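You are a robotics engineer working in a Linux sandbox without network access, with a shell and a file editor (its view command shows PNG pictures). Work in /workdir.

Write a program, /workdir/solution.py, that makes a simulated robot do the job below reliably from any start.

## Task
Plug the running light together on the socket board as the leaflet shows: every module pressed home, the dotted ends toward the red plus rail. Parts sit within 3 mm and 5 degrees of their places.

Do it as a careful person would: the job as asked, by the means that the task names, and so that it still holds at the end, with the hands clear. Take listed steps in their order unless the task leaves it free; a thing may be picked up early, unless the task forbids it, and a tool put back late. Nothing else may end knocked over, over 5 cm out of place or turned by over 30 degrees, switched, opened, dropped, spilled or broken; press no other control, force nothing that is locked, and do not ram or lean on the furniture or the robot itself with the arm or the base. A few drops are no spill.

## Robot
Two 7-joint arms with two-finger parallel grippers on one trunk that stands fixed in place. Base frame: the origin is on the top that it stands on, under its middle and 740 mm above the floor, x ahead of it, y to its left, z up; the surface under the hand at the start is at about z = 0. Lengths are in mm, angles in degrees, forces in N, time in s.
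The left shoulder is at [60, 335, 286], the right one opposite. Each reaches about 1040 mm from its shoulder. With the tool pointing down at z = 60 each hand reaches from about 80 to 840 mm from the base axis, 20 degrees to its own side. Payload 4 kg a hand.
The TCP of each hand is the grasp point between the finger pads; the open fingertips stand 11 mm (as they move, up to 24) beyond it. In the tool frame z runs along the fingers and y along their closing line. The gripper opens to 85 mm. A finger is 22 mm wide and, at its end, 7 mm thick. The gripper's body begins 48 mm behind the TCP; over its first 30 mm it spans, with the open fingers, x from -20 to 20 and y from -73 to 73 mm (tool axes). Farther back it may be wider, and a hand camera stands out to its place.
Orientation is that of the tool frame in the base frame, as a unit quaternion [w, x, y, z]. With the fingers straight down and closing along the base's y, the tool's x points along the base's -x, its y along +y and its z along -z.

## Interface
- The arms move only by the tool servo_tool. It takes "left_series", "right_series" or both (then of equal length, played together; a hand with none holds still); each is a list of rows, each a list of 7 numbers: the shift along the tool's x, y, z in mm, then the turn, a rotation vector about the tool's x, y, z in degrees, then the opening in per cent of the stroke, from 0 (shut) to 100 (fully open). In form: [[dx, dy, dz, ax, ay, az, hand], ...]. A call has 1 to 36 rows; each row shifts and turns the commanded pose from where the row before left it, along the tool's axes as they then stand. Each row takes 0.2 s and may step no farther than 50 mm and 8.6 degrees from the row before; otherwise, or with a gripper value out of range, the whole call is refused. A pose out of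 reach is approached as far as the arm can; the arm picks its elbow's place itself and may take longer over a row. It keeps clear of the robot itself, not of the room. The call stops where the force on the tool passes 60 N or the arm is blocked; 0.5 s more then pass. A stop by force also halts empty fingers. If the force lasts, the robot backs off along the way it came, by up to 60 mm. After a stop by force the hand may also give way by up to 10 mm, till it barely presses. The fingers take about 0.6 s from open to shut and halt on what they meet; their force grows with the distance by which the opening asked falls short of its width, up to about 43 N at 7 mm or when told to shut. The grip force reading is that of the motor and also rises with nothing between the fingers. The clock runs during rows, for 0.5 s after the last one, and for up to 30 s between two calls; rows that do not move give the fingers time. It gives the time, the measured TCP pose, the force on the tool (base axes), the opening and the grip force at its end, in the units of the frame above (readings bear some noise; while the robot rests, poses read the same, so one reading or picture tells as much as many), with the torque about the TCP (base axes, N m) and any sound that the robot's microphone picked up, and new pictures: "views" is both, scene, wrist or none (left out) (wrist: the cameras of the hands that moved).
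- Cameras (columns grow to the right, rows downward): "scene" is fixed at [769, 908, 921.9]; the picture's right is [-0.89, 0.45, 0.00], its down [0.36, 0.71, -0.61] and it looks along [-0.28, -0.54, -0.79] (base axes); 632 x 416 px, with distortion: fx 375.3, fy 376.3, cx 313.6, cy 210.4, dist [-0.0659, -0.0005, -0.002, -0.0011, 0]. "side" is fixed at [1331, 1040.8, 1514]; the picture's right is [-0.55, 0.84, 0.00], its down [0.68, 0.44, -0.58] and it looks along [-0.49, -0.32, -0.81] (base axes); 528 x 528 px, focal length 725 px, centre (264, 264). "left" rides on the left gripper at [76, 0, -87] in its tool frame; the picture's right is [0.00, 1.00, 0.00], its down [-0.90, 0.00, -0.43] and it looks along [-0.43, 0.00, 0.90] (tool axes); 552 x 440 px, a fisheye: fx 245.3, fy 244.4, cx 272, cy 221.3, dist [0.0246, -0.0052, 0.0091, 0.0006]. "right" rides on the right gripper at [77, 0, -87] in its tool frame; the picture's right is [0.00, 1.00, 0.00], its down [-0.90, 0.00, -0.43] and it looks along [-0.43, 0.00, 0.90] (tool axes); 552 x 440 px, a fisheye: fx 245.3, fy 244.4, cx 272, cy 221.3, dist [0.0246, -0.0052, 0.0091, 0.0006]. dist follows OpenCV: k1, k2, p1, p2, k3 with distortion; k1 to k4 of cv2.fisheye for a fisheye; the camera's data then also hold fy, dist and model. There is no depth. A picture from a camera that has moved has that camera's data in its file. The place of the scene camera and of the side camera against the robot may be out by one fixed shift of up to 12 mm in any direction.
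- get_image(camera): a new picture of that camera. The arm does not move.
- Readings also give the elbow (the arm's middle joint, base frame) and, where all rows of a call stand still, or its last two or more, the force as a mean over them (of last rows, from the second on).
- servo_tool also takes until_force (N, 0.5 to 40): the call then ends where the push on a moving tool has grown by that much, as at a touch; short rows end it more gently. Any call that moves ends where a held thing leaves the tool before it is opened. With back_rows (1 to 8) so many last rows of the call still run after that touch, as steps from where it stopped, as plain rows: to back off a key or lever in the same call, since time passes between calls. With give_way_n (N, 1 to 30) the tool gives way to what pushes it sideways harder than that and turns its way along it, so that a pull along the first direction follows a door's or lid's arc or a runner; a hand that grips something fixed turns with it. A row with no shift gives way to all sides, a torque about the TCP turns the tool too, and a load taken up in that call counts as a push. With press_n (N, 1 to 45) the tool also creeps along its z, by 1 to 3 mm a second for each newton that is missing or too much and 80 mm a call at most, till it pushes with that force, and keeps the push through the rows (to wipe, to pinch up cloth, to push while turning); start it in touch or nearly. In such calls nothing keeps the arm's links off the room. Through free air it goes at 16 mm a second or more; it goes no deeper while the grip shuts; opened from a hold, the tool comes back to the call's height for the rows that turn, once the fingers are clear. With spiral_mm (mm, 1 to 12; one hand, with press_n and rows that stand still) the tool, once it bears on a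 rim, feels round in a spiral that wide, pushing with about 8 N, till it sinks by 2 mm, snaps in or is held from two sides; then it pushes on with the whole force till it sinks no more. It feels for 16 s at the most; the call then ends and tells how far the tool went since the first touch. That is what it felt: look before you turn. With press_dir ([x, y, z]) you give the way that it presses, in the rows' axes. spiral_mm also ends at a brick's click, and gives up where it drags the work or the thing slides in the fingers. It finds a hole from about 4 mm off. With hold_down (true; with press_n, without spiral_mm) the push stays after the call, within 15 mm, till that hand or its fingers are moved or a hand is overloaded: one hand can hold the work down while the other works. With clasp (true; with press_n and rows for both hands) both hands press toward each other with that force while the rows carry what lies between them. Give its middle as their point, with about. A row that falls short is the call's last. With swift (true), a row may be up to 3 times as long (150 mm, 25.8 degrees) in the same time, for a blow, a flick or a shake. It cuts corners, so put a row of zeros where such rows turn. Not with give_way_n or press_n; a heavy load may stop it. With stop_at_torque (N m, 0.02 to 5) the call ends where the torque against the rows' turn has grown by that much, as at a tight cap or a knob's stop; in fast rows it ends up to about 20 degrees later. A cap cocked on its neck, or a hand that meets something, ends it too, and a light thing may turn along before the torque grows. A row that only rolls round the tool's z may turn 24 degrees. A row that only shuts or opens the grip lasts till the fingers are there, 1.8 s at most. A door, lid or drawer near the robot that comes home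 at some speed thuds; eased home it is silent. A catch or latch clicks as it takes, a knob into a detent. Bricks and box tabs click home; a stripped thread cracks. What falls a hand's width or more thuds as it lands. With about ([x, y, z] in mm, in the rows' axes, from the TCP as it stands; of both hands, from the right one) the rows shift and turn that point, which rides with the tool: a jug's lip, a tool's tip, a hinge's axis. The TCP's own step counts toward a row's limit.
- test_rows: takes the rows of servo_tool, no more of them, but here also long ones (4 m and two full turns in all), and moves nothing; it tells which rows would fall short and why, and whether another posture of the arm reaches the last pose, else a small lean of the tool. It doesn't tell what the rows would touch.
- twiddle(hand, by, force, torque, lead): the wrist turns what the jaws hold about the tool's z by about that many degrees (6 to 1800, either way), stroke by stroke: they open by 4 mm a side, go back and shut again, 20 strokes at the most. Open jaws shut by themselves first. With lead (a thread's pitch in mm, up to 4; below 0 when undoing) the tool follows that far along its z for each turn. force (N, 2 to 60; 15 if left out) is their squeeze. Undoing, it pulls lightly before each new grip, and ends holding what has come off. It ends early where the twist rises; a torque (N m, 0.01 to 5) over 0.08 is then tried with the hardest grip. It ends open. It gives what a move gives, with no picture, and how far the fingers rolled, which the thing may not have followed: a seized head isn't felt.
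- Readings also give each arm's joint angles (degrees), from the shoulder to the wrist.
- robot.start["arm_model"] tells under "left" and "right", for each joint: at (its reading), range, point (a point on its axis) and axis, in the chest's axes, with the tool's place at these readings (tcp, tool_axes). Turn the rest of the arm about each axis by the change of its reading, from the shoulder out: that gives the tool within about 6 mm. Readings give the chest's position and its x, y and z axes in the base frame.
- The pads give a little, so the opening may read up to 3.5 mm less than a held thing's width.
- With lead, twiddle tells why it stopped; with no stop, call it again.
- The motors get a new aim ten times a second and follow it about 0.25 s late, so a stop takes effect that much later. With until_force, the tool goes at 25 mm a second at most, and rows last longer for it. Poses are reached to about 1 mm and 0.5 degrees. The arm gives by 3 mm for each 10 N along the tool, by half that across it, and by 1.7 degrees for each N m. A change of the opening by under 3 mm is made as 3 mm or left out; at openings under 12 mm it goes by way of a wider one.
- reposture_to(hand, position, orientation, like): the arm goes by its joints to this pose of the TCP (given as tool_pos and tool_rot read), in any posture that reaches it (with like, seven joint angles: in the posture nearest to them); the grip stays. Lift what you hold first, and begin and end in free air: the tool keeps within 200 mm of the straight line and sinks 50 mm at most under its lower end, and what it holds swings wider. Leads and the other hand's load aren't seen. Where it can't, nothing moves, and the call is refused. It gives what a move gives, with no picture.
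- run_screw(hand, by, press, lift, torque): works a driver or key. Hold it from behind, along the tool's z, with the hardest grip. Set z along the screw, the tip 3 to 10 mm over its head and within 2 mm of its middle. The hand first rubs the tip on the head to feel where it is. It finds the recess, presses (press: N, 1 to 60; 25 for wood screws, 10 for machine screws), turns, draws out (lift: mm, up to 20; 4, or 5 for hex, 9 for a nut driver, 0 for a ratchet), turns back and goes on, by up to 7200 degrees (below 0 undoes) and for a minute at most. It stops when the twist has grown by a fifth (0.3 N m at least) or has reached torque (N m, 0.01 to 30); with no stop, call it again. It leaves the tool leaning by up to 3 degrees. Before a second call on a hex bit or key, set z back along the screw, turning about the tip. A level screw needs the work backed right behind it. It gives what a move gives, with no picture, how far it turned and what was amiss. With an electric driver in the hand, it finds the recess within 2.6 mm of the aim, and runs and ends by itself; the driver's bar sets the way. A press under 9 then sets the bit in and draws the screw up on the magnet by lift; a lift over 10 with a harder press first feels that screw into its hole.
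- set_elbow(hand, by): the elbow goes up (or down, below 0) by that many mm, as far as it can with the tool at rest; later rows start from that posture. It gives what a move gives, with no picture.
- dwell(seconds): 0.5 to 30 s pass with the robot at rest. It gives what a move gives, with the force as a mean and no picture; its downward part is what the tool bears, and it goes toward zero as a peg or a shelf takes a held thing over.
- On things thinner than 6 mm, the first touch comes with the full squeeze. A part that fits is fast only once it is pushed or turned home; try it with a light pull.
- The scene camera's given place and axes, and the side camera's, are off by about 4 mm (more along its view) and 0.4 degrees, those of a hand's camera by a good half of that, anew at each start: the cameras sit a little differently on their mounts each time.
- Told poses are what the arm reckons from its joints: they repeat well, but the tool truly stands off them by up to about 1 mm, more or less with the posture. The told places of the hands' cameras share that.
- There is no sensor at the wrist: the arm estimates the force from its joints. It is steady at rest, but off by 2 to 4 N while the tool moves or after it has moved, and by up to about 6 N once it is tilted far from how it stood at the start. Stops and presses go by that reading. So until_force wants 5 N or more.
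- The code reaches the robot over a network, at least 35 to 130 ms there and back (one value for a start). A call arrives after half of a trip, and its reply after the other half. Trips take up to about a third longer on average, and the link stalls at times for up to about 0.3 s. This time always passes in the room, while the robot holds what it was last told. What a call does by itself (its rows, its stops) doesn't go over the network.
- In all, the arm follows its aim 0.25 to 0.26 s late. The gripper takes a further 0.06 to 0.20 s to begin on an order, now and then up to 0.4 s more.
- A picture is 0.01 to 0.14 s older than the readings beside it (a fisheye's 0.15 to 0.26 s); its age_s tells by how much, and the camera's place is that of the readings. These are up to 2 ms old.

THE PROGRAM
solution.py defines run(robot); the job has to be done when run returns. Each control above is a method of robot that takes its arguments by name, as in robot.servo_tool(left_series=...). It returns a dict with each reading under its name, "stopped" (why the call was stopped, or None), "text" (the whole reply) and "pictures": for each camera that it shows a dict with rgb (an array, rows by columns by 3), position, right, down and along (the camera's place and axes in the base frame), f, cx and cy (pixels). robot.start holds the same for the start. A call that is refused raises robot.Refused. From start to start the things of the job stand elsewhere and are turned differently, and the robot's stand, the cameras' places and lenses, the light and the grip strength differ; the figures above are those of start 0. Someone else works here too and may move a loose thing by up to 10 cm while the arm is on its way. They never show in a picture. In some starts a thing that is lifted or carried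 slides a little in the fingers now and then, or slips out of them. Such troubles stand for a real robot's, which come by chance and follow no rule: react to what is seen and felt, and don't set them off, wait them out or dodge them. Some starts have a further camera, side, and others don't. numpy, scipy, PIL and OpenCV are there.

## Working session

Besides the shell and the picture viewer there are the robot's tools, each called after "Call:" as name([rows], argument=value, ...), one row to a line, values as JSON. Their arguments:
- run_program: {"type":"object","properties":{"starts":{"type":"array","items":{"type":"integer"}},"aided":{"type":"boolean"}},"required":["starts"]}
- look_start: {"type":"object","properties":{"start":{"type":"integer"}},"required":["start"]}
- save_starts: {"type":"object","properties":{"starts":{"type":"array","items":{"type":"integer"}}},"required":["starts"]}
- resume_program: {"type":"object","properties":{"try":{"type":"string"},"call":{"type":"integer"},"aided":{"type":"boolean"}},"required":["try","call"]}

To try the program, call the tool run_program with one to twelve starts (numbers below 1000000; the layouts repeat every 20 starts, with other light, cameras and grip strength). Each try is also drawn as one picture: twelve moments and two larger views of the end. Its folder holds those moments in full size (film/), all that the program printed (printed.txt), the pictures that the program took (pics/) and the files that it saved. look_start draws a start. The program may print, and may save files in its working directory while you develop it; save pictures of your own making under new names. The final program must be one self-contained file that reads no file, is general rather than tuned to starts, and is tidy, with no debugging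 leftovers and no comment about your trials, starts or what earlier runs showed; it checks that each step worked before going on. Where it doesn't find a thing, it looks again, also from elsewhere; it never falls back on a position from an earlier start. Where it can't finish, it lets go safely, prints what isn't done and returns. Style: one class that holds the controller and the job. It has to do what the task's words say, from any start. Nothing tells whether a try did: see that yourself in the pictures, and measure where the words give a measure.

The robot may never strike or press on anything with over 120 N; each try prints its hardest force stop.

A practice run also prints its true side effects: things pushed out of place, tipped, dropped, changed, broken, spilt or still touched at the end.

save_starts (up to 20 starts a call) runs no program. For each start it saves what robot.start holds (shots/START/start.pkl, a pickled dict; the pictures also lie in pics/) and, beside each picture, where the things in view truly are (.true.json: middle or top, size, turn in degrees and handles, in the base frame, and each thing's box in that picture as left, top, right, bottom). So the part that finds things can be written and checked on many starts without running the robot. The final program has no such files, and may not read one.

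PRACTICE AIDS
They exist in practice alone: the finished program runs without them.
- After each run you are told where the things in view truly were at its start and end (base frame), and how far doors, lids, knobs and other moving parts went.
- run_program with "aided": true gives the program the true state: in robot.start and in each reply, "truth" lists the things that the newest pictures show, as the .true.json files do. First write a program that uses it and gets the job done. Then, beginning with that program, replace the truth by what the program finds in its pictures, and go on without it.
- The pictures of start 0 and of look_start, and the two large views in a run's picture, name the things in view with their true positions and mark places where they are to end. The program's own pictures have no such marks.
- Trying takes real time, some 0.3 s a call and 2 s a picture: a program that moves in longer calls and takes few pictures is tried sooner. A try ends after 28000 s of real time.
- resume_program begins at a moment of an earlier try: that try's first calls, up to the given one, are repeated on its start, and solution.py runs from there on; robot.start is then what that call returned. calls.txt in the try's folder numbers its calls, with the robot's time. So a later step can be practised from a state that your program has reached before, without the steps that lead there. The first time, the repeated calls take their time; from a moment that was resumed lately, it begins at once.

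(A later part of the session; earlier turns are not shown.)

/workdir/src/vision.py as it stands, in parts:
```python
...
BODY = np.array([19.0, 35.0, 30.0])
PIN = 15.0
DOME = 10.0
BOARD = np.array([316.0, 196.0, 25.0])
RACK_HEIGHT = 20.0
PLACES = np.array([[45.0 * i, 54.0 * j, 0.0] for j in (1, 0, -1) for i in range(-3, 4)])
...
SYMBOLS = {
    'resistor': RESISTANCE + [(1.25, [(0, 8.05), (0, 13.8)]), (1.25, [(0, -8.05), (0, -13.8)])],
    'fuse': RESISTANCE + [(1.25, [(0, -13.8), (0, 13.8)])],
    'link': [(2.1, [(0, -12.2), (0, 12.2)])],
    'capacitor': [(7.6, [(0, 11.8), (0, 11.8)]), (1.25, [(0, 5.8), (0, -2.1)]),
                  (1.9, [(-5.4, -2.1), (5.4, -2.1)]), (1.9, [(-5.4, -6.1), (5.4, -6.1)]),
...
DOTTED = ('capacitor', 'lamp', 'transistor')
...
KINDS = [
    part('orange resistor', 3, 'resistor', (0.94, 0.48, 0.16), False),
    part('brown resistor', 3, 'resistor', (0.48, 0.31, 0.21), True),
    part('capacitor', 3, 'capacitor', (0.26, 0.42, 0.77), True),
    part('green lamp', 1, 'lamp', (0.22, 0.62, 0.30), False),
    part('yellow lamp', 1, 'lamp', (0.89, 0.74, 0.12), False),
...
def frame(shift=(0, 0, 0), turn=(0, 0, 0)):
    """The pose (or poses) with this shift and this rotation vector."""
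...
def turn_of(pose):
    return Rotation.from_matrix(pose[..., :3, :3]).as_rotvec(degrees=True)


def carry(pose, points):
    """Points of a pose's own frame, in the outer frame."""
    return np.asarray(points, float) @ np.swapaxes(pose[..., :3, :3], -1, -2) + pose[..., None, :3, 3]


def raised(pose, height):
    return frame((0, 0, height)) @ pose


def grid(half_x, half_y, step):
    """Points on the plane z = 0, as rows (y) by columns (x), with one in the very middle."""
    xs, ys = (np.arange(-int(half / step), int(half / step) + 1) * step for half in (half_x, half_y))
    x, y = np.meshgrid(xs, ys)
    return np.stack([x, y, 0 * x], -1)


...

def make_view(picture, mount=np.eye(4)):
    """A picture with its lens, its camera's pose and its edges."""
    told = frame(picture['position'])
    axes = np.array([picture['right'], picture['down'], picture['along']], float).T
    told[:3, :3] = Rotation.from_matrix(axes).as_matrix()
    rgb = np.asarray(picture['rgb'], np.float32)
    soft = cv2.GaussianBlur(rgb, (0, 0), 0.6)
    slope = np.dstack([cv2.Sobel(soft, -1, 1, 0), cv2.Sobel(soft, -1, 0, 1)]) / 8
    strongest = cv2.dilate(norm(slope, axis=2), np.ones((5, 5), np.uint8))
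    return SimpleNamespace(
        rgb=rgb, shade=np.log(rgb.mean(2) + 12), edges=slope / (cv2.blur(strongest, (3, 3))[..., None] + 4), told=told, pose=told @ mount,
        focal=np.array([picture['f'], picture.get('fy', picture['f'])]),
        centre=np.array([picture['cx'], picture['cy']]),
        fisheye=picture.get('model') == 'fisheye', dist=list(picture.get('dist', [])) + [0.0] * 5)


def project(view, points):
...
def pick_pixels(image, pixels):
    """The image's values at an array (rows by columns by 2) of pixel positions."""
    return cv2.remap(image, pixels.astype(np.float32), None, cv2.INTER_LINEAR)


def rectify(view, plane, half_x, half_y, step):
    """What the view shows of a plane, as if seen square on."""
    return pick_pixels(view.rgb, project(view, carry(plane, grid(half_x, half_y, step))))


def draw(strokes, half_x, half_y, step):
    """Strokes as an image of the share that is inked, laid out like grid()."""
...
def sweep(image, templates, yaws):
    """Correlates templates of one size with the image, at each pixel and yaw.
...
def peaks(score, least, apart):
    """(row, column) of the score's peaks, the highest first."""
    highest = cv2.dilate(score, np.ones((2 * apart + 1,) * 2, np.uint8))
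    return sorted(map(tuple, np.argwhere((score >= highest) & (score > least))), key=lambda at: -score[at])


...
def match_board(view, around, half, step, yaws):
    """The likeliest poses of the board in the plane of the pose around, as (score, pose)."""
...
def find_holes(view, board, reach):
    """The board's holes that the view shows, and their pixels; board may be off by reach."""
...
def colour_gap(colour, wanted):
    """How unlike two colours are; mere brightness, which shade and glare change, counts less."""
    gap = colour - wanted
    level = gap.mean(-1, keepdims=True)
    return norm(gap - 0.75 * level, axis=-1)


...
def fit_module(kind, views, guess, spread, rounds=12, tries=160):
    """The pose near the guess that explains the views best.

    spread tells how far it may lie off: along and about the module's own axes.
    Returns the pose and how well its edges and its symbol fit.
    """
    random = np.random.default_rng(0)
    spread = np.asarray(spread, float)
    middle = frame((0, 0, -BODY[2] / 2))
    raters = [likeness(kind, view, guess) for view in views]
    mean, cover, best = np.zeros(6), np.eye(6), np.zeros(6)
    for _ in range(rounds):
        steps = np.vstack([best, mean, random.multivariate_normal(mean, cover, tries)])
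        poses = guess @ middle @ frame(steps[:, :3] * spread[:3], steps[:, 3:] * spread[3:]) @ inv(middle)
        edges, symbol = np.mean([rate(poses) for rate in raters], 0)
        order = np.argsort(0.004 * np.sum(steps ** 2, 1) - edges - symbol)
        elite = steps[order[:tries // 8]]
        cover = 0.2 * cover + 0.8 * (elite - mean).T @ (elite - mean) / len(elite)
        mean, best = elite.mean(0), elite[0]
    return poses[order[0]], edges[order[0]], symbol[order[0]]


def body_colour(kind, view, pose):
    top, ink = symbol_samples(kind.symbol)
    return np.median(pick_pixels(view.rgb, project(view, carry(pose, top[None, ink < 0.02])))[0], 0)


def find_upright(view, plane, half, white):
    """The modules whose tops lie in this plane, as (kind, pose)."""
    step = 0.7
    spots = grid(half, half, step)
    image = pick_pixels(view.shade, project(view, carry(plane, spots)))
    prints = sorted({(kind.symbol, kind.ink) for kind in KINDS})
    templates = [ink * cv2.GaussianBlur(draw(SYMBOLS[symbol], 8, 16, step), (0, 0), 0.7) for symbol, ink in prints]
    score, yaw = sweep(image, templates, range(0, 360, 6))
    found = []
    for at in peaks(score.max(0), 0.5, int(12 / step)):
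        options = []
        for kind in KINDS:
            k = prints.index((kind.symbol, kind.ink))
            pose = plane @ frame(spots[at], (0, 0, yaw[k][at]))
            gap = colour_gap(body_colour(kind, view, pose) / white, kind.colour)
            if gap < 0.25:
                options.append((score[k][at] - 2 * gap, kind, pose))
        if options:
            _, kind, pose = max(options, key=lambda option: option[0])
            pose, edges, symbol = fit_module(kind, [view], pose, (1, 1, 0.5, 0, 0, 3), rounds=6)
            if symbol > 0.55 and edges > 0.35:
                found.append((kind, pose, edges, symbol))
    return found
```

```bash
cd /workdir/src; python3 - <<'E'
s=open('vision.py').read()
i=s.index('def find_upright')
s=s[:i]+'''def find_upright(views, plane, half, white):
    """The modules whose tops the first view shows in this plane and all views bear out, as (kind, pose)."""
    step = 0.8
    spots = grid(half, half, step)
    image = pick_pixels(views[0].shade, project(views[0], carry(plane, spots)))
    prints = sorted({(kind.symbol, kind.ink) for kind in KINDS})
    templates = [ink * cv2.GaussianBlur(draw(SYMBOLS[symbol], 8, 16, step), (0, 0), 0.7) for symbol, ink in prints]
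    score, yaw = sweep(image, templates, range(0, 360, 9))
    found = []
    for at in peaks(score.max(0), 0.5, int(12 / step)):
        options = []
        for kind in KINDS:
            k = prints.index((kind.symbol, kind.ink))
            pose = plane @ frame(spots[at], (0, 0, yaw[k][at]))
            gap = colour_gap(body_colour(kind, views[0], pose) / white, kind.colour)
            if gap < 0.25:
                options.append((score[k][at] - 2 * gap, kind, pose))
        if options:
            _, kind, pose = max(options, key=lambda option: option[0])
            pose, edges, symbol = fit_module(kind, views, pose, (1, 1, 1, 0, 0, 3), rounds=6, tries=80)
            if symbol > 0.6 and edges > 0.35:
                found.append((kind, pose))
    return found
'''
s=s.replace("0.004 * np.sum(steps ** 2, 1)","0.008 * np.sum(steps ** 2, 1)")
s=s.replace("def make_view(picture, mount=np.eye(4)):","def make_view(picture):").replace("pose=told @ mount","pose=told")
open('vision.py','w').write(s)
E
cat > job.py <<'E'


# ---------------------------------------------------------------- the hand and what is in its way

STROKE = 85.0
DOWN = frame(turn=(180, 0, 0))
TABLE = -BOARD[2]
CLEAR = BODY[2] + DOME + 15
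RELIEF_HALF = np.array([520, 420])


def pointing_down(position, heading, lean=0.0):
    """A tool pose with the camera toward the heading; a positive lean turns the fingers that way too."""
    return frame(position, (0, 0, heading)) @ DOWN @ frame(turn=(0, lean, 0))


def fingertip(opening):
    """How far the fingertips stand beyond the TCP."""
    return np.sqrt(57.15 ** 2 - (opening / 2 - 5.6) ** 2) - 32.4


def corners(low, high):
    return np.array(list(itertools.product(*zip(low, high))), float)


def skin(low, high, step):
    """Points all over the faces of a block."""
    points = np.array(list(itertools.product(
        *(np.linspace(a, b, int(np.ceil((b - a) / step)) + 1) for a, b in zip(low, high)))))
    return points[np.any((points == low) | (points == high), axis=1)]


@functools.lru_cache(None)
def hand_outline(opening):
    """Points on the fingers, their linkage, the gripper's body and its camera, in the tool's frame."""
    tip, gap = fingertip(opening) + 1.3, opening / 2
    finger = np.vstack([skin((-11, gap, tip - 38), (11, gap + 7.5, tip), 6),
                        skin((-20, 0, -70), (20, gap + 10, tip - 39), 12),
                        skin((-14, gap, -70), (14, gap + 30, tip - 42), 12),
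                        skin((-20, gap, -85), (20, 73, -48), 15)])
    return np.vstack([finger, finger * [1, -1, 1], skin((-42, -45, -190), (42, 45, -70), 18),
                      skin((42, -25, -120), (101, 25, -77), 15)])


def module_blocks(kind):
    """The corners of the blocks that a module is made of."""
    x, y, z = BODY / [2, 2, 1]
    blocks = [corners((-x, -y, -z), (x, y, 0)), corners((-2, -11.5, -z - PIN), (2, 11.5, -z))]
    return blocks + [corners((-5, -5, 0), (5, 5, DOME))] * (kind.symbol == 'lamp')


@functools.lru_cache(None)
def grasps():
    """Ways to hold a module, the best first: tool poses in its frame, with the width gripped and a cost."""
    found = []
    middle = frame((0, 0, -BODY[2] / 2))
    for heading in (0, 90, 180, 270):
        lengthwise = heading % 180 == 0
        width, half = (BODY[1], BODY[0] / 2) if lengthwise else (BODY[0], BODY[1] / 2)
        face = grid(half, BODY[2] / 2, 1).reshape(-1, 3)[:, [0, 2, 1]]
        for lean, aside, depth in itertools.product(range(-180, 180, 5), (-6, -3, 0, 3, 6), (8, 4, 0, -4)):
            tip = pointing_down((0, 0, 0), 0, lean) @ frame((aside, 0, depth))
            x, _, z = carry(inv(tip), face).T
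            touched = face[(np.abs(x) < 11) & (z < 0)]
            if len(touched) > 150:
                cost = (lengthwise + abs(lean) / 10 + (550 - len(touched)) / 100 + abs(touched[:, 0].mean()) / 2)
                pose = middle @ frame(turn=(0, 0, heading)) @ tip @ frame((0, 0, -fingertip(width)))
                found.append(SimpleNamespace(pose=pose, width=width, opening=width + (9 if lengthwise else 13),
                                             cost=cost, way=(heading, lean)))
    return sorted(found, key=lambda grasp: grasp.cost)


def headroom(relief, points):
    """How far the lowest of the points stands over the relief."""
    cells = np.clip(np.round(points[..., :2]).astype(int) + RELIEF_HALF, 0, 2 * RELIEF_HALF)
    return np.min(points[..., 2] - relief[cells[..., 1], cells[..., 0]], axis=-1)


def swing_and_heading(pose):
    """Splits a tool's orientation: how it is tipped from straight down, and where it faced before that."""
    axis = np.cross([0, 0, -1], pose[:3, 2])
    swing = axis / (norm(axis) + 1e-12) * np.degrees(np.arctan2(norm(axis), -pose[2, 2]))
    upright = frame(turn=-swing) @ pose
    return swing, np.degrees(np.arctan2(upright[1, 0], upright[0, 0]))


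def wrapped(angle):
    return (angle + 180) % 360 - 180


def eased(length, turn):
    """The shares of a move that its rows reach, with a gentle start and end."""
    count = int(np.ceil(np.pi / 2 * max(length / 36, turn / 7, np.sqrt(length) / 2.5, 1)))
    return (1 - np.cos(np.linspace(0, np.pi, count + 1)[1:])) / 2


class RunningLight:
    """Controls one arm and does the job with it. Once the board is found, poses are in the board's frame."""

    def __init__(self, robot):
        self.robot = robot
        self.reply = robot.start
        self.hand = 'left'
        self.opening = STROKE
        self.board = np.eye(4)
        self.mount = np.eye(4)
        self.white = None
        self.places = []
        self.modules = []
        self.slots = []
        self.racks = []
        self.held = None

    # ------------------------------------------------------------ readings

    def read(self, name):
        return np.array(self.reply[f'{self.hand}_{name}'])

    def tool(self):
        pose = frame(self.read('tool_pos'))
        pose[:3, :3] = Rotation.from_quat(np.roll(self.read('tool_rot'), -1)).as_matrix()
        return inv(self.board) @ pose

    def look(self):
        view = make_view(self.robot.get_image(camera=self.hand)['pictures'][self.hand])
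        view.pose = inv(self.board) @ view.told @ self.mount
        return view

    # ------------------------------------------------------------ the arm's reach

    def shoulder(self):
        joints = np.array(self.robot.start['arm_model'][self.hand]['point'])
        return carry(inv(self.board), [joints[1] + self.robot.start['chest position']])[0]

    def spare_reach(self, pose):
        """By how much the arm could stretch farther at this tool pose."""
        arm = self.robot.start['arm_model'][self.hand]
        shoulder, elbow, wrist = np.array(arm['point'])[[1, 3, 5]]
        wanted = pose[..., :3, 3] - norm(arm['tcp'] - wrist) * pose[..., :3, 2]
        return norm(elbow - shoulder) + norm(wrist - elbow) - 15 - norm(wanted - self.shoulder(), axis=-1)

    def within_reach(self, pose):
        """The pose, leant toward the shoulder as far as the reach needs."""
        axis = np.cross([0, 0, 1], self.shoulder() - pose[:3, 3])
        for lean in range(0, 40, 2):
            leant = frame(turn=axis / norm(axis) * lean) @ pose
            leant[:3, 3] = pose[:3, 3]
            if self.spare_reach(leant) > 0:
                break
        return leant

    def wrist_roll(self, pose):
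        """About the angle that the arm's last joint takes at this pose, and the heading that goes with it."""
        def bearing(pose):
            x, y, _ = pose[:3, 3] - self.shoulder()
            return np.degrees(np.arctan2(y, x))

        now = self.tool()
        heading, roll = swing_and_heading(now)[1], self.read('joint angles')[6]
        swept = wrapped(bearing(pose) - bearing(now))
        new_roll = wrapped(roll + swept - (swing_and_heading(pose)[1] - heading))
        return new_roll, heading + swept - (new_roll - roll)

    # ------------------------------------------------------------ moves

    def rows(self, poses):
        steps = inv([self.tool()] + poses[:-1]) @ poses
        return [[*map(float, step[:3, 3]), *map(float, turn_of(step)), 100 * self.opening / STROKE] for step in steps]

    def servo(self, poses, rest=0, until_force=None):
        """One row for each pose, then rows at rest. Tells whether the force that was asked for came up."""
        rows = self.rows(poses + poses[-1:] * rest)
        options = {'until_force': until_force} if until_force else {}
        for first in range(0, len(rows), 36):
            self.reply = self.robot.servo_tool(**{f'{self.hand}_series': rows[first:first + 36]}, **options)
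            stopped = self.reply['stopped']
            if stopped and until_force and 'as was asked' in stopped:
                return True
            if stopped:
                raise RuntimeError(stopped)
        return False

    def straight(self, start, goal, shares=None):
        """Poses on the straight way between two."""
        shift, turn = goal[:3, 3] - start[:3, 3], turn_of(inv(start) @ goal)
        shares = eased(norm(shift), norm(turn)) if shares is None else shares
        return [frame(share * shift) @ start @ frame(turn=share * turn) for share in shares]

    def above(self, pose, outline=None):
        """The pose, raised till the hand and what it holds pass over everything on the table."""
        if outline is None:
            outline = hand_outline(self.opening or self.held.width)
            if self.held:
                outline = np.vstack([outline, carry(self.held.pose, np.vstack(module_blocks(self.held.module.kind)))])
        return raised(pose, max(0.0, CLEAR - carry(pose, outline)[:, 2].min()))

    def across(self, start, goal):
        """Poses between two that are far apart, turning the way that the wrist allows."""
        ends = [np.r_[pose[:3, 3], swing_and_heading(pose)[0], self.wrist_roll(pose)[1]] for pose in (start, goal)]
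        change = ends[1] - ends[0]
        poses = []
        for share in eased(norm(change[:3]), norm(change[3:])):
            at = ends[0] + share * change
            poses.append(frame(at[:3], at[3:6]) @ pointing_down((0, 0, 0), at[6]))
        return poses

    def travel(self, goal):
        """Goes up, then over to the goal or to where it is safe above it, and comes to rest."""
        start = self.tool()
        top = self.above(start)
        poses = self.straight(start, top) if top[2, 3] > start[2, 3] + 3 else []
        self.servo(poses + [self.above(pose) for pose in self.across(top, self.above(goal))], rest=3)

    def settle(self, goal):
        """A short straight move, repeated where the joints stick."""
        for _ in range(3):
            self.servo(self.straight(self.tool(), goal), rest=2)
            if norm((self.tool() - goal)[:2, 3]) < 0.5:
                break

    def push(self, goal, force, step=3.0):
        """Creeps to the goal. Tells whether the force grew by that much on the way."""
        start = self.tool()
        count = int(np.ceil(norm((goal - start)[:3, 3]) / step))
        return self.servo(self.straight(start, goal, np.linspace(0, 1, count + 1)[1:]), rest=1, until_force=force)

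    def set_fingers(self, opening):
        self.opening = opening
        self.servo([self.tool()], rest=1)

    # ------------------------------------------------------------ the board

    def look_from(self, position, heading, lean=0.0):
        self.travel(self.within_reach(pointing_down(position, heading, lean)))
        return self.look()

    def find_board(self):
        """Finds the board, its plus rail and the hand that is nearer to it."""
        views = [make_view(picture) for picture in self.robot.start['pictures'].values()]
        for lookout in ((450, 400), (450, -400), (600, 150), (300, 600), (300, -600), None):
            plane = frame((450, 0, BOARD[2]))
            guesses = [guess for view in views for guess in match_board(view, plane, 750, 3, range(0, 180, 3))]
            for _, guess in sorted(guesses, key=lambda guess: -guess[0])[:2]:
                if self.confirm_board(guess):
                    return
            if lookout:
                self.board, self.hand = np.eye(4), 'left' if lookout[1] > 0 else 'right'
                views = [self.look_from((*lookout, 330), 180)]
        raise RuntimeError('the socket board was not found')

    def confirm_board(self, guess):
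        self.board, self.hand = np.eye(4), 'left' if guess[1, 3] > 0 else 'right'
        pose = min((guess @ pointing_down((0, 0, 290), heading) for heading in (90, -90)),
                   key=lambda pose: norm(turn_of(inv(self.tool()) @ pose)))
        self.travel(self.within_reach(pose))
        view = self.look()
        for score, board in match_board(view, guess, 210, 1.5, np.arange(-6, 6.1, 0.5))[:1]:
            if score > 0.5:
                rails = [rectify(view, board @ frame((0, y, 0)), 130, 4, 1).mean((0, 1)) for y in (83.5, -83.5)]
                redder = (rails[0] - rails[1]) @ [1, 0, -1] > 0
                self.board = board @ frame(turn=(0, 0, 0 if redder else 180))
                return True
        return False

    def calibrate(self):
        """Works out from the holes where the board and the hand's camera truly are; reads the places."""
        views = [self.look_from(*viewpoint) for viewpoint in (
            ((0, 20, 190), -90), ((-80, 20, 130), -90, 20), ((80, 10, 130), -90, -20),
            ((30, -10, 140), 180), ((0, -40, 140), 90))]
        prior = np.array([5, 5, 3, 2, 3, 3, 3, 1, 1, 1])
        for reach in (12, 4):
            sightings = [find_holes(view, np.eye(4), reach) for view in views]
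            if sum(len(holes) > 20 for holes, _ in sightings) < 3:
                raise RuntimeError("the board's holes were not found")
            board, mount = self.board, self.mount

            def misfit(change):
                self.board = board @ frame(change[:3], (0, 0, change[3]))
                self.mount = mount @ frame(change[4:7], change[7:])
                for view in views:
                    view.pose = inv(self.board) @ view.told @ self.mount
                return np.concatenate([(project(view, holes) - pixels).ravel()
                                       for view, (holes, pixels) in zip(views, sightings)] + [change / prior])

            misfit(least_squares(misfit, np.zeros(10), loss='soft_l1', f_scale=0.5).x)
        self.read_places(views[0])

    def read_places(self, view):
        """Each place is outlined in the colour of the module that belongs there."""
        self.white = np.median(rectify(view, np.eye(4), 150, 90, 2), (0, 1))
        wanted = [kind for kind in KINDS for _ in range(kind.count)]
        unlike = []
        for place in PLACES:
            across = rectify(view, frame(place), 15, 12, 0.25).mean(0)
            ground = across[np.abs(np.abs(np.linspace(-15, 15, len(across))) - 6) < 1].mean(0)
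            sides = across[8:28], across[-28:-8]
            tint = 1 - np.mean([side[side.sum(1).argmin()] for side in sides], 0) / ground
            unlike.append([colour_gap(tint, 0.7 * (1 - kind.colour)) - norm(tint) for kind in wanted])
        self.places = [SimpleNamespace(kind=wanted[k], pose=frame(PLACES[i] + [0, 0, BODY[2]]), module=None)
                       for i, k in zip(*linear_sum_assignment(unlike))]

    # ------------------------------------------------------------ the modules

    def missing(self):
        return [kind for kind in KINDS if sum(module.kind is kind for module in self.modules) < kind.count]

    def survey(self):
        """Finds the modules in their racks: first at the board's ends, then all round it."""
        top = TABLE + RACK_HEIGHT + BODY[2]
        for x, y in ((-250, 0), (250, 0), (-230, -30), (230, -30), (0, -190), (-230, -190), (230, -190),
                     (-400, 0), (400, 0)):
            if not self.missing():
                break
            views = [self.look_from((x + aside, y + 45, top + 120), -90) for aside in (0, -40 * np.sign(x + 1))]
            for kind, pose in find_upright(views, frame((x, y, top)), 125, self.white):
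                known = any(norm((module.pose - pose)[:2, 3]) < 15 for module in self.modules)
                if kind in self.missing() and not known and np.any(np.abs(pose[:2, 3]) > BOARD[:2] / 2):
                    self.modules.append(SimpleNamespace(kind=kind, pose=pose, place=None))
        self.slots = [module.pose for module in self.modules]
        for side in (-1, 1):
            spots = np.array([slot[:2, 3] for slot in self.slots if slot[0, 3] * side > 0])
            if len(spots):
                reach = np.abs(spots[:, 1]).max() + 24
                self.racks.append(corners((spots[:, 0].min() - 16, -reach, TABLE),
                                          (spots[:, 0].max() + 16, reach, TABLE + RACK_HEIGHT)))

    def relief(self, without=None):
        """The height of all that stands on the table, a cell to the millimetre."""
        blocks = [corners((*-BOARD[:2] / 2, TABLE), (*BOARD[:2] / 2, 0))] + self.racks
        blocks += [carry(module.pose, block) for module in self.modules if module is not without
                   for block in module_blocks(module.kind)]
        relief = np.full(2 * RELIEF_HALF[::-1] + 1, TABLE, np.float32)
        for block in sorted(blocks, key=lambda block: block[:, 2].max()):
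            cells = np.round(block[:, :2] + RELIEF_HALF).astype(np.int32)
            cv2.fillConvexPoly(relief, cv2.convexHull(cells), float(block[:, 2].max()))
        ys = np.arange(len(relief))[:, None] - RELIEF_HALF[1]
        leaflet = TABLE + np.clip(2.7 * (ys - 115), 0, 260)
        return np.maximum(cv2.dilate(relief, np.ones((3, 3), np.uint8)), leaflet)

    def can_hold(self, pose, grasp, relief, lift):
        """Whether the hand has room and reach at this pose and on the way down to it."""
        return (headroom(relief, carry(pose, hand_outline(grasp.opening))) > 2
                and self.spare_reach(raised(pose, lift)) > 0 and abs(self.wrist_roll(pose)[0]) < 168)

    def plan(self, module, goals):
        """The best grasp that takes the module to one of the goal poses, as (grasp, goal), or None."""
        relief = self.relief(module)
        poses = np.array([grasp.pose for grasp in grasps()])
        costs = np.array([grasp.cost for grasp in grasps()])

        def open_to(pose):
            tools = pose @ poses
            return (tools[:, 2, 2] < -0.55) & (self.spare_reach(tools) > 0)

        at_pick = open_to(module.pose)
        options = sorted((costs[k] + 0.4 * (goal @ poses[k])[1, 0] + norm((goal - module.pose)[:3, 3]) / 1000, k, g)
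                         for g, goal in enumerate(goals) for k in np.flatnonzero(at_pick & open_to(goal)))
        refused = set()
        for _, k, g in options:
            grasp, goal = grasps()[k], goals[g]
            ends = module.pose @ grasp.pose, goal @ grasp.pose
            if (grasp.way, g) in refused or len(refused) > 30:
                continue
            if all(self.can_hold(end, grasp, relief, CLEAR + BODY[2] + PIN - held[2, 3])
                   for end, held in zip(ends, (module.pose, goal))):
                if self.arm_follows(ends):
                    return grasp, goal
                refused.add((grasp.way, g))
        return None

    def arm_follows(self, ends):
        """Asks the robot whether its arm can go down to these poses, one after the other."""
        poses = [self.tool()]
        for end in ends:
            top = raised(end, 75)
            way = self.across(poses[-1], top)
            poses += way[::-max(1, len(way) // 5)][::-1] + [end, top]
        reply = self.robot.test_rows(**{f'{self.hand}_series': self.rows(poses[1:])})
        return 'fall short' not in reply['text']

    def pick(self, module, grasp):
        """Looks at the module once more, and grips it."""
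        self.opening = grasp.opening
        self.travel(module.pose @ grasp.pose)
        pose, edges, symbol = fit_module(module.kind, [self.look()], module.pose, (2, 2, 0.3, 0, 0, 2))
        self.note('pick', module.kind.name, grasp.way, (inv(module.pose) @ pose)[:3, 3], edges, symbol)
        if symbol < 0.5:
            self.modules.remove(module)
            raise RuntimeError(f'the {module.kind.name} is not where it was')
        module.pose = pose
        goal = pose @ grasp.pose
        self.settle(raised(goal, self.tool()[2, 3] - goal[2, 3] - 15))
        if self.push(goal, 12, step=5):
            raise RuntimeError(f'the fingers met something beside the {module.kind.name}')
        self.held = SimpleNamespace(module=module, pose=inv(grasp.pose), width=grasp.width, opening=grasp.opening)
        self.set_fingers(0)
        self.note('grip', (inv(goal) @ self.tool())[:3, 3], self.read('opening'), self.read('contact_force'))
        if not self.holding():
            raise RuntimeError(f'the {module.kind.name} is not in the fingers')

    def holding(self):
        return abs(self.read('opening') - self.held.width + 0.5) < 3.5

    def see_held(self):
        """Measures how the module sits in the fingers now. Gives how far its pins are from where they were thought."""
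        held, view, tool = self.held, self.look(), self.tool()
        closing = np.abs(held.pose[1, :3])
        guess = tool @ held.pose
        fits = [fit_module(held.module.kind, [view], guess, np.r_[(1 - closing) * shift + 0.7 * closing, turn * closing + 0.3])
                for shift, turn in (((1.5, 1.5, 5), 0.7), (6, 10))]
        pose, edges, symbol = fits[int(sum(fits[1][1:]) > sum(fits[0][1:]) + 0.12)]
        self.note('held', (inv(guess) @ pose)[:3, 3], turn_of(inv(guess) @ pose), edges, symbol, sum(fits[1][1:]) - sum(fits[0][1:]))
        if not self.holding():
            raise RuntimeError(f'the {held.module.kind.name} has left the fingers')
        held.pose = inv(tool) @ pose
        pins = [[0, 0, -BODY[2] - PIN]]
        return norm(carry(pose, pins) - carry(guess, pins))

    def held_at(self):
        return self.tool() @ self.held.pose

    def enter(self, goal):
        """Sets the held module's pins into the holes under the goal pose."""
        self.travel(goal @ inv(self.held.pose))
        self.see_held()
        for nudge in ((0, 0), (0, 0), (0, 1.8), (0, -1.8), (1.8, 0), (-1.8, 0)):
            aim = goal @ frame((*nudge, 0))
            for _ in range(3):
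                self.settle(raised(aim, PIN + 6) @ inv(self.held.pose))
                if self.see_held() < 0.8:
                    break
            self.note('aim', (inv(aim) @ self.held_at())[:3, 3])
            self.push(raised(aim, PIN - 8) @ inv(self.held.pose), 14)
            self.note('entered', (inv(goal) @ self.held_at())[:3, 3], self.read('contact_force'), self.reply['stopped'])
            if (self.held_at() - goal)[2, 3] < PIN - 3.5:
                return
            self.servo(self.straight(self.tool(), raised(self.tool(), 10)))
        raise RuntimeError(f"the {self.held.module.kind.name}'s pins did not find their holes")

    def press(self, goal, force):
        """Presses the held module down till the push has reached that force."""
        left = (self.held_at() - goal)[2, 3]
        self.push(raised(self.tool(), -left - force / 2 - 3), max(6.0, force - max(0.0, self.read('contact_force')[2])))
        self.note('pressed', (inv(goal) @ self.held_at())[:3, 3], self.read('contact_force'), self.reply['stopped'], self.reply.get('heard'))

    def let_go(self, pose):
        held, self.held = self.held, None
        held.module.pose = pose
        self.set_fingers(held.opening)
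        self.travel(self.tool())

    def standing_height(self, module, view):
        """How far over its seat a module on the board stands, or None if the view doesn't show it there."""
        pose, edges, symbol = fit_module(module.kind, [view], raised(module.place.pose, 1), (0.3, 0.3, 3, 0, 0, 0.3))
        self.note('standing', module.kind.name, (pose - module.place.pose)[:3, 3], edges, symbol)
        return (pose - module.place.pose)[2, 3] if symbol > 0.5 else None

    def advance(self, kind):
        """Takes one module of this kind to a place that is still free."""
        free = [place for place in self.places if place.kind is kind and not place.module]
        loose = [module for module in self.modules if module.kind is kind and not module.place]
        turns = (0,) if kind.symbol in DOTTED else (0, 180)
        goals = [place.pose @ frame(turn=(0, 0, turn)) for place in free for turn in turns]
        for module in sorted(loose, key=lambda module: norm(module.pose[:3, 3] - self.shoulder())):
            plan = self.plan(module, goals)
            if plan:
                grasp, goal = plan
                self.pick(module, grasp)
                self.enter(goal)
                self.press(goal, 26)
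                module.place = min(free, key=lambda place: norm((place.pose - goal)[:3, 3]))
                module.place.module = module
                self.let_go(goal)
                self.standing_height(module, self.look())
                return
        raise RuntimeError(f'no way to take a {kind.name} to its place')

    def note(self, *things):
        pass

    def do_job(self):
        self.find_board()
        self.calibrate()
        self.survey()
        self.note('board', self.board[:3, 3], turn_of(self.board), self.mount[:3, 3], turn_of(self.mount), len(self.modules))
        self.note([(p.kind.name[:3], *p.pose[:2, 3].astype(int).tolist()) for p in self.places])
        for kind in KINDS:
            for _ in range(kind.count):
                try:
                    self.advance(kind)
                except RuntimeError as trouble:
                    print(trouble)
                    self.note('TROUBLE', trouble)
                    if self.held:
                        self.modules.remove(self.held.module)
                        if self.holding():
                            self.travel(pointing_down((0, -170, 60), -90))
                            self.push(raised(self.tool(), -80), 8)
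                        self.let_go(np.eye(4))
        self.look_from((0, 20, 190), -90)
E
cat > footer.py <<'E'


def run(robot):
    import pickle, time, traceback
    np.set_printoptions(suppress=True, precision=2, linewidth=250)
    job = RunningLight(robot)
    notes = open('notes.txt', 'w')
    views = []
    t0 = time.process_time()

    def note(*things):
        print(f"{job.reply['time']:.0f} v{len(views) - 1}", *(f'{t:.2f}' if isinstance(t, (float, np.floating)) else t for t in things), file=notes, flush=True)
    job.note = note
    look = job.look

    def logged():
        v = look()
        views.append(dict(rgb=v.rgb.astype(np.uint8), told=v.told, pose=v.pose, focal=v.focal, centre=v.centre, dist=v.dist, tool=job.tool(),
                          held=job.held and job.held.pose, board=job.board, joints=job.read('joint angles')))
        return v
    job.look = logged
    try:
        job.do_job()
    except Exception:
        traceback.print_exc(); note('CRASH', traceback.format_exc())
    note('cpu', time.process_time() - t0)
    pickle.dump(dict(views=views, modules=[(m.kind.name, m.pose) for m in job.modules], board=job.board, white=job.white, racks=job.racks), open('log.pkl', 'wb'))
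E
cat > build.sh <<'E'
cd /workdir/src; cat vision.py job.py ${1:-footer.py} > ../solution.py; cat vision.py job.py > lib.py; python3 -c "import lib"
E
sh build.sh; python3 -c "
import lib,time;t=time.time();g=lib.grasps();print(len(g),time.time()-t,[(x.way,round(x.cost,2)) for x in g[:12]],len(lib.hand_outline(32)));print(g[0].pose.round(2))"
```

```text
5420 0.39422035217285156 [((90, 0), np.float64(0.67)), ((270, 0), np.float64(0.67)), ((90, -5), np.float64(1.04)), ((90, 5), np.float64(1.04)), ((270, -5), np.float64(1.04)), ((270, 5), np.float64(1.04)), ((90, 0), np.float64(1.51)), ((270, 0), np.float64(1.51)), ((90, -10), np.float64(1.75)), ((90, 10), np.float64(1.75)), ((270, -10), np.float64(1.75)), ((270, 10), np.float64(1.75))] 966
[[ 0.    1.    0.   -0.  ]
 [ 1.   -0.   -0.    0.  ]
 [ 0.    0.   -1.    1.62]
 [ 0.    0.    0.    1.  ]]
```

Call:
run_program(starts=[1])

```text
start 1: the program ran to its end; ended at 428 s after 214 calls; force stops 0; side effects: rl green is still touched; picture: runs/007_start1/film.png
truly, at the start (base frame, mm): fuse module middle [759.0, 502.0, 28.0], turned -135.0 degrees; orange resistor module middle [406.0, 221.0, 28.0], turned -135.0 degrees; brown resistor module middle [687.0, 575.0, 28.0], turned -135.0 degrees; capacitor module middle [755.0, 570.0, 28.0], turned -135.0 degrees; red lamp module middle [683.0, 642.0, 33.0], turned 45.0 degrees; link module middle [338.0, 225.0, 28.0], turned -135.0 degrees; transistor module middle [374.0, 189.0, 28.0], turned -135.0 degrees; orange resistor module middle [401.0, 289.0, 28.0], turned -135.0 degrees; brown resistor module middle [333.0, 293.0, 28.0], turned -135.0 degrees; capacitor module middle [715.0, 674.0, 28.0], turned 45.0 degrees; yellow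 lamp module middle [719.0, 606.0, 33.0], turned -135.0 degrees; link module middle [437.0, 253.0, 28.0], turned -135.0 degrees; transistor module middle [365.0, 325.0, 28.0], turned -135.0 degrees; orange resistor module middle [302.0, 261.0, 28.0], turned -135.0 degrees; brown resistor module middle [723.0, 538.0, 28.0], turned -135.0 degrees; capacitor module middle [651.0, 611.0, 28.0], turned -135.0 degrees
truly, at the end (base frame, mm): fuse module middle [759.0, 502.0, 28.0], turned -135.0 degrees; orange resistor module middle [664.0, 439.0, 32.0], turned 45.0 degrees; brown resistor module middle [632.0, 407.0, 32.0], turned -135.0 degrees; capacitor module middle [562.0, 414.0, 32.0], turned -135.0 degrees; red lamp module middle [683.0, 642.0, 33.0], turned 45.0 degrees; link module middle [338.0, 225.0, 28.0], turned -135.0 degrees; transistor module middle [374.0, 189.0, 28.0], turned -135.0 degrees; orange resistor module middle [600.0, 375.0, 32.0], turned -135.0 degrees; brown resistor module middle [505.0, 280.0, 32.0], turned 45.0 degrees; capacitor module middle [498.0, 350.0, 32.0], turned -135.0 degrees; yellow lamp module middle [719.0, 606.0, 33.0], turned -135.0 degrees; link module middle [437.0, 253.0, 28.0], turned -135.0 degrees; transistor module middle [365.0, 325.0, 28.0], turned -135.0 degrees; orange resistor module middle [537.0, 312.0, 32.0], turned -135.0 degrees; brown resistor module middle [569.0, 344.0, 32.0], turned 45.0 degrees; capacitor module middle [626.0, 477.0, 32.0], turned -135.0 degrees
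the fingers met something beside the green lamp
the yellow lamp is not where it was
the red lamp is not where it was
the link is not where it was
the link is not where it was
the link is not where it was
Traceback (most recent call last):
  File "solution.py", line 883, in run
    job.do_job()
    ~~~~~~~~~~^^
  File "solution.py", line 850, in do_job
    self.advance(kind)
    ~~~~~~~~~~~~^^^^^^
  File "solution.py", line 828, in advance
    self.pick(module, grasp)
    ~~~~~~~~~^^^^^^^^^^^^^^^
  File "solution.py", line 748, in pick
    self.modules.remove(module)
    ~~~~~~~~~~~~~~~~~~~^^^^^^^^
ValueError: The truth value of an array with more than one element is ambiguous. Use a.any() or a.all()
```

```bash
cd /workdir/runs/007_start1; cut -c1-220 notes.txt | head -120; tail -30 calls.txt | cut -c1-200
```

```text
64 v11 board [560.99 412.88  26.42] [  -0.     -0.   -135.31] [2.03 1.4  2.06] [-0.04  0.14  0.32] 19
64 v11 [('fus', -135, 54), ('ora', -90, 54), ('bro', -45, 54), ('ora', 0, 54), ('bro', 45, 54), ('ora', 90, 54), ('bro', 135, 54), ('cap', -90, 0), ('red', -45, 0), ('cap', 0, 0), ('yel', 45, 0), ('cap', 90, 0), ('gre', 
74 v12 pick orange resistor (90, 0) [-0.95 -0.94 -0.03] 0.77 0.88
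82 v12 grip [-0.05 -0.53  0.17] 19.2 [-0.6  0.8  0.5]
86 v13 held [-0.89 -0.29  0.43] [ 0.85 -0.28 -0.17] 0.61 0.85 0.00
90 v14 held [-0.03 -0.61 -0.42] [ 0.25 -0.15 -0.1 ] 0.62 0.85 0.00
90 v14 aim [-0.35 -0.64 20.69]
92 v14 entered [-0.28 -0.87  8.4 ] [-2.9  0.2  3.6] None
94 v14 pressed [ 0.29 -1.44 -1.3 ] [-1.1  0.8  0.9] stopped in row 9 (left hand): the force on the tool changed by as much as was asked; the commanded pose now lies on the row's line, as far along as the tool got snap
98 v15 standing orange resistor [-0.25  0.34  0.65] 0.56 0.88
101 v16 pick orange resistor (90, 0) [-0.79 -0.66 -0.02] 0.71 0.90
109 v16 grip [0.44 0.13 0.81] 19.2 [-1.7  1.1 -0.6]
114 v17 held [-0.62 -0.64  1.16] [1.09 0.09 0.05] 0.66 0.85 0.00
117 v18 held [-0.02 -0.34  0.02] [ 0.07 -0.04 -0.1 ] 0.65 0.85 -0.00
117 v18 aim [ 0.01  0.05 20.46]
119 v18 entered [ 0.37 -0.72  9.76] [-1.7  1.5  5.5] None
122 v18 pressed [ 0.51 -0.87 -0.54] [-1.   0.6  1.3] stopped in row 9 (left hand): the force on the tool changed by as much as was asked; the commanded pose now lies on the row's line, as far along as the tool got snap
125 v19 standing orange resistor [-0.1   0.24  0.84] 0.47 0.86
135 v20 pick orange resistor (90, 0) [-0.21 -0.57 -0.07] 0.73 0.75
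144 v20 grip [-0.59  0.32  0.13] 18.7 [-1.8  0.8  0.9]
155 v21 held [-0.64 -0.22 -2.25] [ 0.01  0.01 -0.01] 0.68 0.87 -0.00
157 v22 held [-0.13  0.12 -0.04] [ 0.07 -0.07 -0.1 ] 0.68 0.86 -0.00
157 v22 aim [-0.02  0.15 20.38]
159 v22 entered [ 0.2  -0.34  9.88] [-2.4  1.   4.1] None
161 v22 pressed [ 0.49 -0.48 -0.72] [-0.4 -0.1 -0.3] stopped in row 10 (left hand): the force on the tool changed by as much as was asked; the commanded pose now lies on the row's line, as far along as the tool got snap
165 v23 standing orange resistor [-0.37  0.21 -0.18] 0.59 0.89
176 v24 pick brown resistor (90, 0) [ 0.7  -0.03  0.14] 0.61 0.91
181 v24 grip [-0.31 -0.35  0.17] 19.2 [-0.5  0.5 -0.3]
192 v25 held [-0.7  -1.1   0.01] [0.85 0.02 0.01] 0.65 0.93 0.00
194 v26 held [-0.11  0.12 -0.3 ] [ 0.03 -0.09 -0.02] 0.57 0.93 -0.00
194 v26 aim [-0.42 -0.05 21.18]
196 v26 entered [ 0.85 -1.05  9.79] [-0.1  0.9  4.8] None
198 v26 pressed [ 0.78 -1.68 -0.41] [2.  0.1 0.1] stopped in row 8 (left hand): the force on the tool changed by as much as was asked; the commanded pose now lies on the row's line, as far along as the tool got snap
202 v27 standing brown resistor [-1.13  0.22  2.78] 0.52 0.92
214 v28 pick brown resistor (90, 0) [-0.58 -0.23 -0.02] 0.60 0.86
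219 v28 grip [ 0.46 -0.34  1.26] 19.2 [-1.3  0.1  0.1]
223 v29 held [ 0.77 -0.33  1.51] [ 0.6   0.03 -0.12] 0.64 0.90 -0.00
227 v30 held [ 0.11  0.18 -0.25] [0.   0.07 0.02] 0.61 0.90 -0.00
227 v30 aim [ 0.17  0.33 20.23]
229 v30 entered [-0.32 -0.02  9.63] [-2.   0.8  4. ] None
231 v30 pressed [-0.6  -0.45 -0.77] [-2.5  0.9  0.8] stopped in row 9 (left hand): the force on the tool changed by as much as was asked; the commanded pose now lies on the row's line, as far along as the tool got snap
235 v31 standing brown resistor [-0.71  0.17  0.81] 0.70 0.90
238 v32 pick brown resistor (90, 0) [-0.46 -0.42  0.2 ] 0.54 0.89
243 v32 grip [ 0.36 -0.33 -0.16] 18.7 [-2.3  1.1  1.4]
254 v33 held [-0.61 -1.12  0.48] [ 0.9  -0.04 -0.01] 0.61 0.93 0.01
256 v34 held [-0.14 -0.66 -0.6 ] [-0.04 -0.1  -0.1 ] 0.52 0.93 0.00
261 v35 held [ 0.28 -0.28 -0.26] [ 0.22 -0.07 -0.08] 0.53 0.93 0.00
261 v35 aim [-0.35 -0.01 20.7 ]
263 v35 entered [ 0.85 -0.94  9.12] [-2.1  0.   6.1] None
265 v35 pressed [ 0.86 -1.51 -0.98] [-0.8  0.2  1.5] stopped in row 9 (left hand): the force on the tool changed by as much as was asked; the commanded pose now lies on the row's line, as far along as the tool got snap
269 v36 standing brown resistor [-0.42 -0.44  0.82] 0.56 0.90
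273 v37 pick capacitor (270, 0) [0.31 1.53 0.08] 0.74 0.94
278 v37 grip [ 0.46 -0.18 -0.11] 19.2 [-1.5  0.4  0.5]
282 v38 held [0.89 0.   1.21] [-1.03  0.04  0.06] 0.63 0.95 0.00
287 v39 held [-0.03  0.33 -0.11] [-0.18  0.09 -0.02] 0.60 0.95 0.00
287 v39 aim [ 0.04 -0.15 20.46]
289 v39 entered [-0.17 -0.21 10.07] [-3.4 -0.5  4.4] None
292 v39 pressed [-0.03  0.63 -0.44] [-1.4  0.1 -0.4] stopped in row 9 (left hand): the force on the tool changed by as much as was asked; the commanded pose now lies on the row's line, as far along as the tool got snap
295 v40 standing capacitor [-0.1   0.15  0.62] 0.54 0.94
298 v41 pick capacitor (270, -15) [-0.1   0.22  0.15] 0.64 0.94
304 v41 grip [-0.24 -0.2  -1.11] 19.2 [-2.2  0.   1.1]
308 v42 held [ 0.97  0.33 -0.66] [-0.66  0.36 -0.13] 0.62 0.87 -0.00
313 v43 held [-0.22 -0.1   0.02] [0.05 0.08 0.01] 0.61 0.89 -0.00
313 v43 aim [-0.3  -0.05 21.15]
315 v43 entered [0.55 0.52 9.35] [-2.5 -1.5  4.6] None
318 v43 pressed [-0.17  0.8  -0.67] [-2.1  0.5  0.3] stopped in row 9 (left hand): the force on the tool changed by as much as was asked; the commanded pose now lies on the row's line, as far along as the tool got snap
322 v44 standing capacitor [0.15 0.13 0.4 ] 0.53 0.94
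332 v45 pick capacitor (270, 25) [-0.28  1.12  0.08] 0.60 0.93
338 v45 grip [ 0.38 -0.09 -0.24] 19.2 [-1.8  1.8  0. ]
349 v46 held [0.67 0.58 0.11] [-0.78  0.08 -0.08] 0.59 0.95 0.00
354 v47 held [ 0.08  0.05 -0.27] [-0.03 -0.05  0.03] 0.55 0.95 0.04
354 v47 aim [ 0.11 -0.36 20.95]
356 v47 entered [-0.28  0.72  9.41] [-0.6 -0.2  4.7] None
358 v47 pressed [-0.27  1.27 -0.36] [ 2.3 -0.3  0.2] stopped in row 8 (left hand): the force on the tool changed by as much as was asked; the commanded pose now lies on the row's line, as far along as the tool got snap
362 v48 standing capacitor [-0.51  0.38  4.41] 0.55 0.92
376 v49 pick green lamp (0, -10) [-0.37  0.14  0.12] 0.66 0.90
381 v49 TROUBLE the fingers met something beside the green lamp
396 v50 pick yellow lamp (270, -5) [-0.11 -0.03 -0.02] 0.15 0.26
396 v50 TROUBLE the yellow lamp is not where it was
406 v51 pick red lamp (270, 0) [ 0.45 -0.54 -0.08] 0.21 0.12
406 v51 TROUBLE the red lamp is not where it was
413 v52 pick link (270, 0) [1.74 0.3  0.05] 0.25 0.14
413 v52 TROUBLE the link is not where it was
415 v53 pick link (90, 0) [-3.88 -0.1  -0.05] 0.21 0.12
415 v53 TROUBLE the link is not where it was
426 v54 pick link (90, 0) [-0.67 -0.7  -0.03] 0.24 0.06
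426 v54 TROUBLE the link is not where it was
428 v55 pick transistor (270, 0) [2.97 1.36 0.02] 0.26 0.06
428 v55 CRASH Traceback (most recent call last):
  File "solution.py", line 883, in run
    job.do_job()
    ~~~~~~~~~~^^
  File "solution.py", line 850, in do_job
    self.advance(kind)
    ~~~~~~~~~~~~^^^^^^
  File "solution.py", line 828, in advance
    self.pick(module, grasp)
    ~~~~~~~~~^^^^^^^^^^^^^^^
  File "solution.py", line 748, in pick
    self.modules.remove(module)
    ~~~~~~~~~~~~~~~~~~~^^^^^^^^
ValueError: The truth value of an array with more than one element is ambiguous. Use a.any() or a.all()

428 v55 cpu 27.49
185 359.7 s servo_tool
186 362.3 s servo_tool
187 362.3 s get_image
188 362.5 s test_rows
189 370.2 s servo_tool
190 376.5 s servo_tool
191 376.5 s get_image
192 378.9 s servo_tool
193 381.2 s servo_tool
194 381.2 s test_rows
195 389.0 s servo_tool
196 396.1 s servo_tool
197 396.2 s get_image
198 396.4 s test_rows
199 404.1 s servo_tool
200 406.3 s servo_tool
201 406.3 s get_image
202 406.5 s test_rows
203 412.9 s servo_tool
204 412.9 s get_image
205 413.2 s test_rows
206 415.3 s servo_tool
207 415.4 s get_image
208 415.6 s test_rows
209 423.4 s servo_tool
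210 425.5 s servo_tool
211 425.5 s get_image
212 425.8 s test_rows
213 428.3 s servo_tool
214 428.3 s get_image
```

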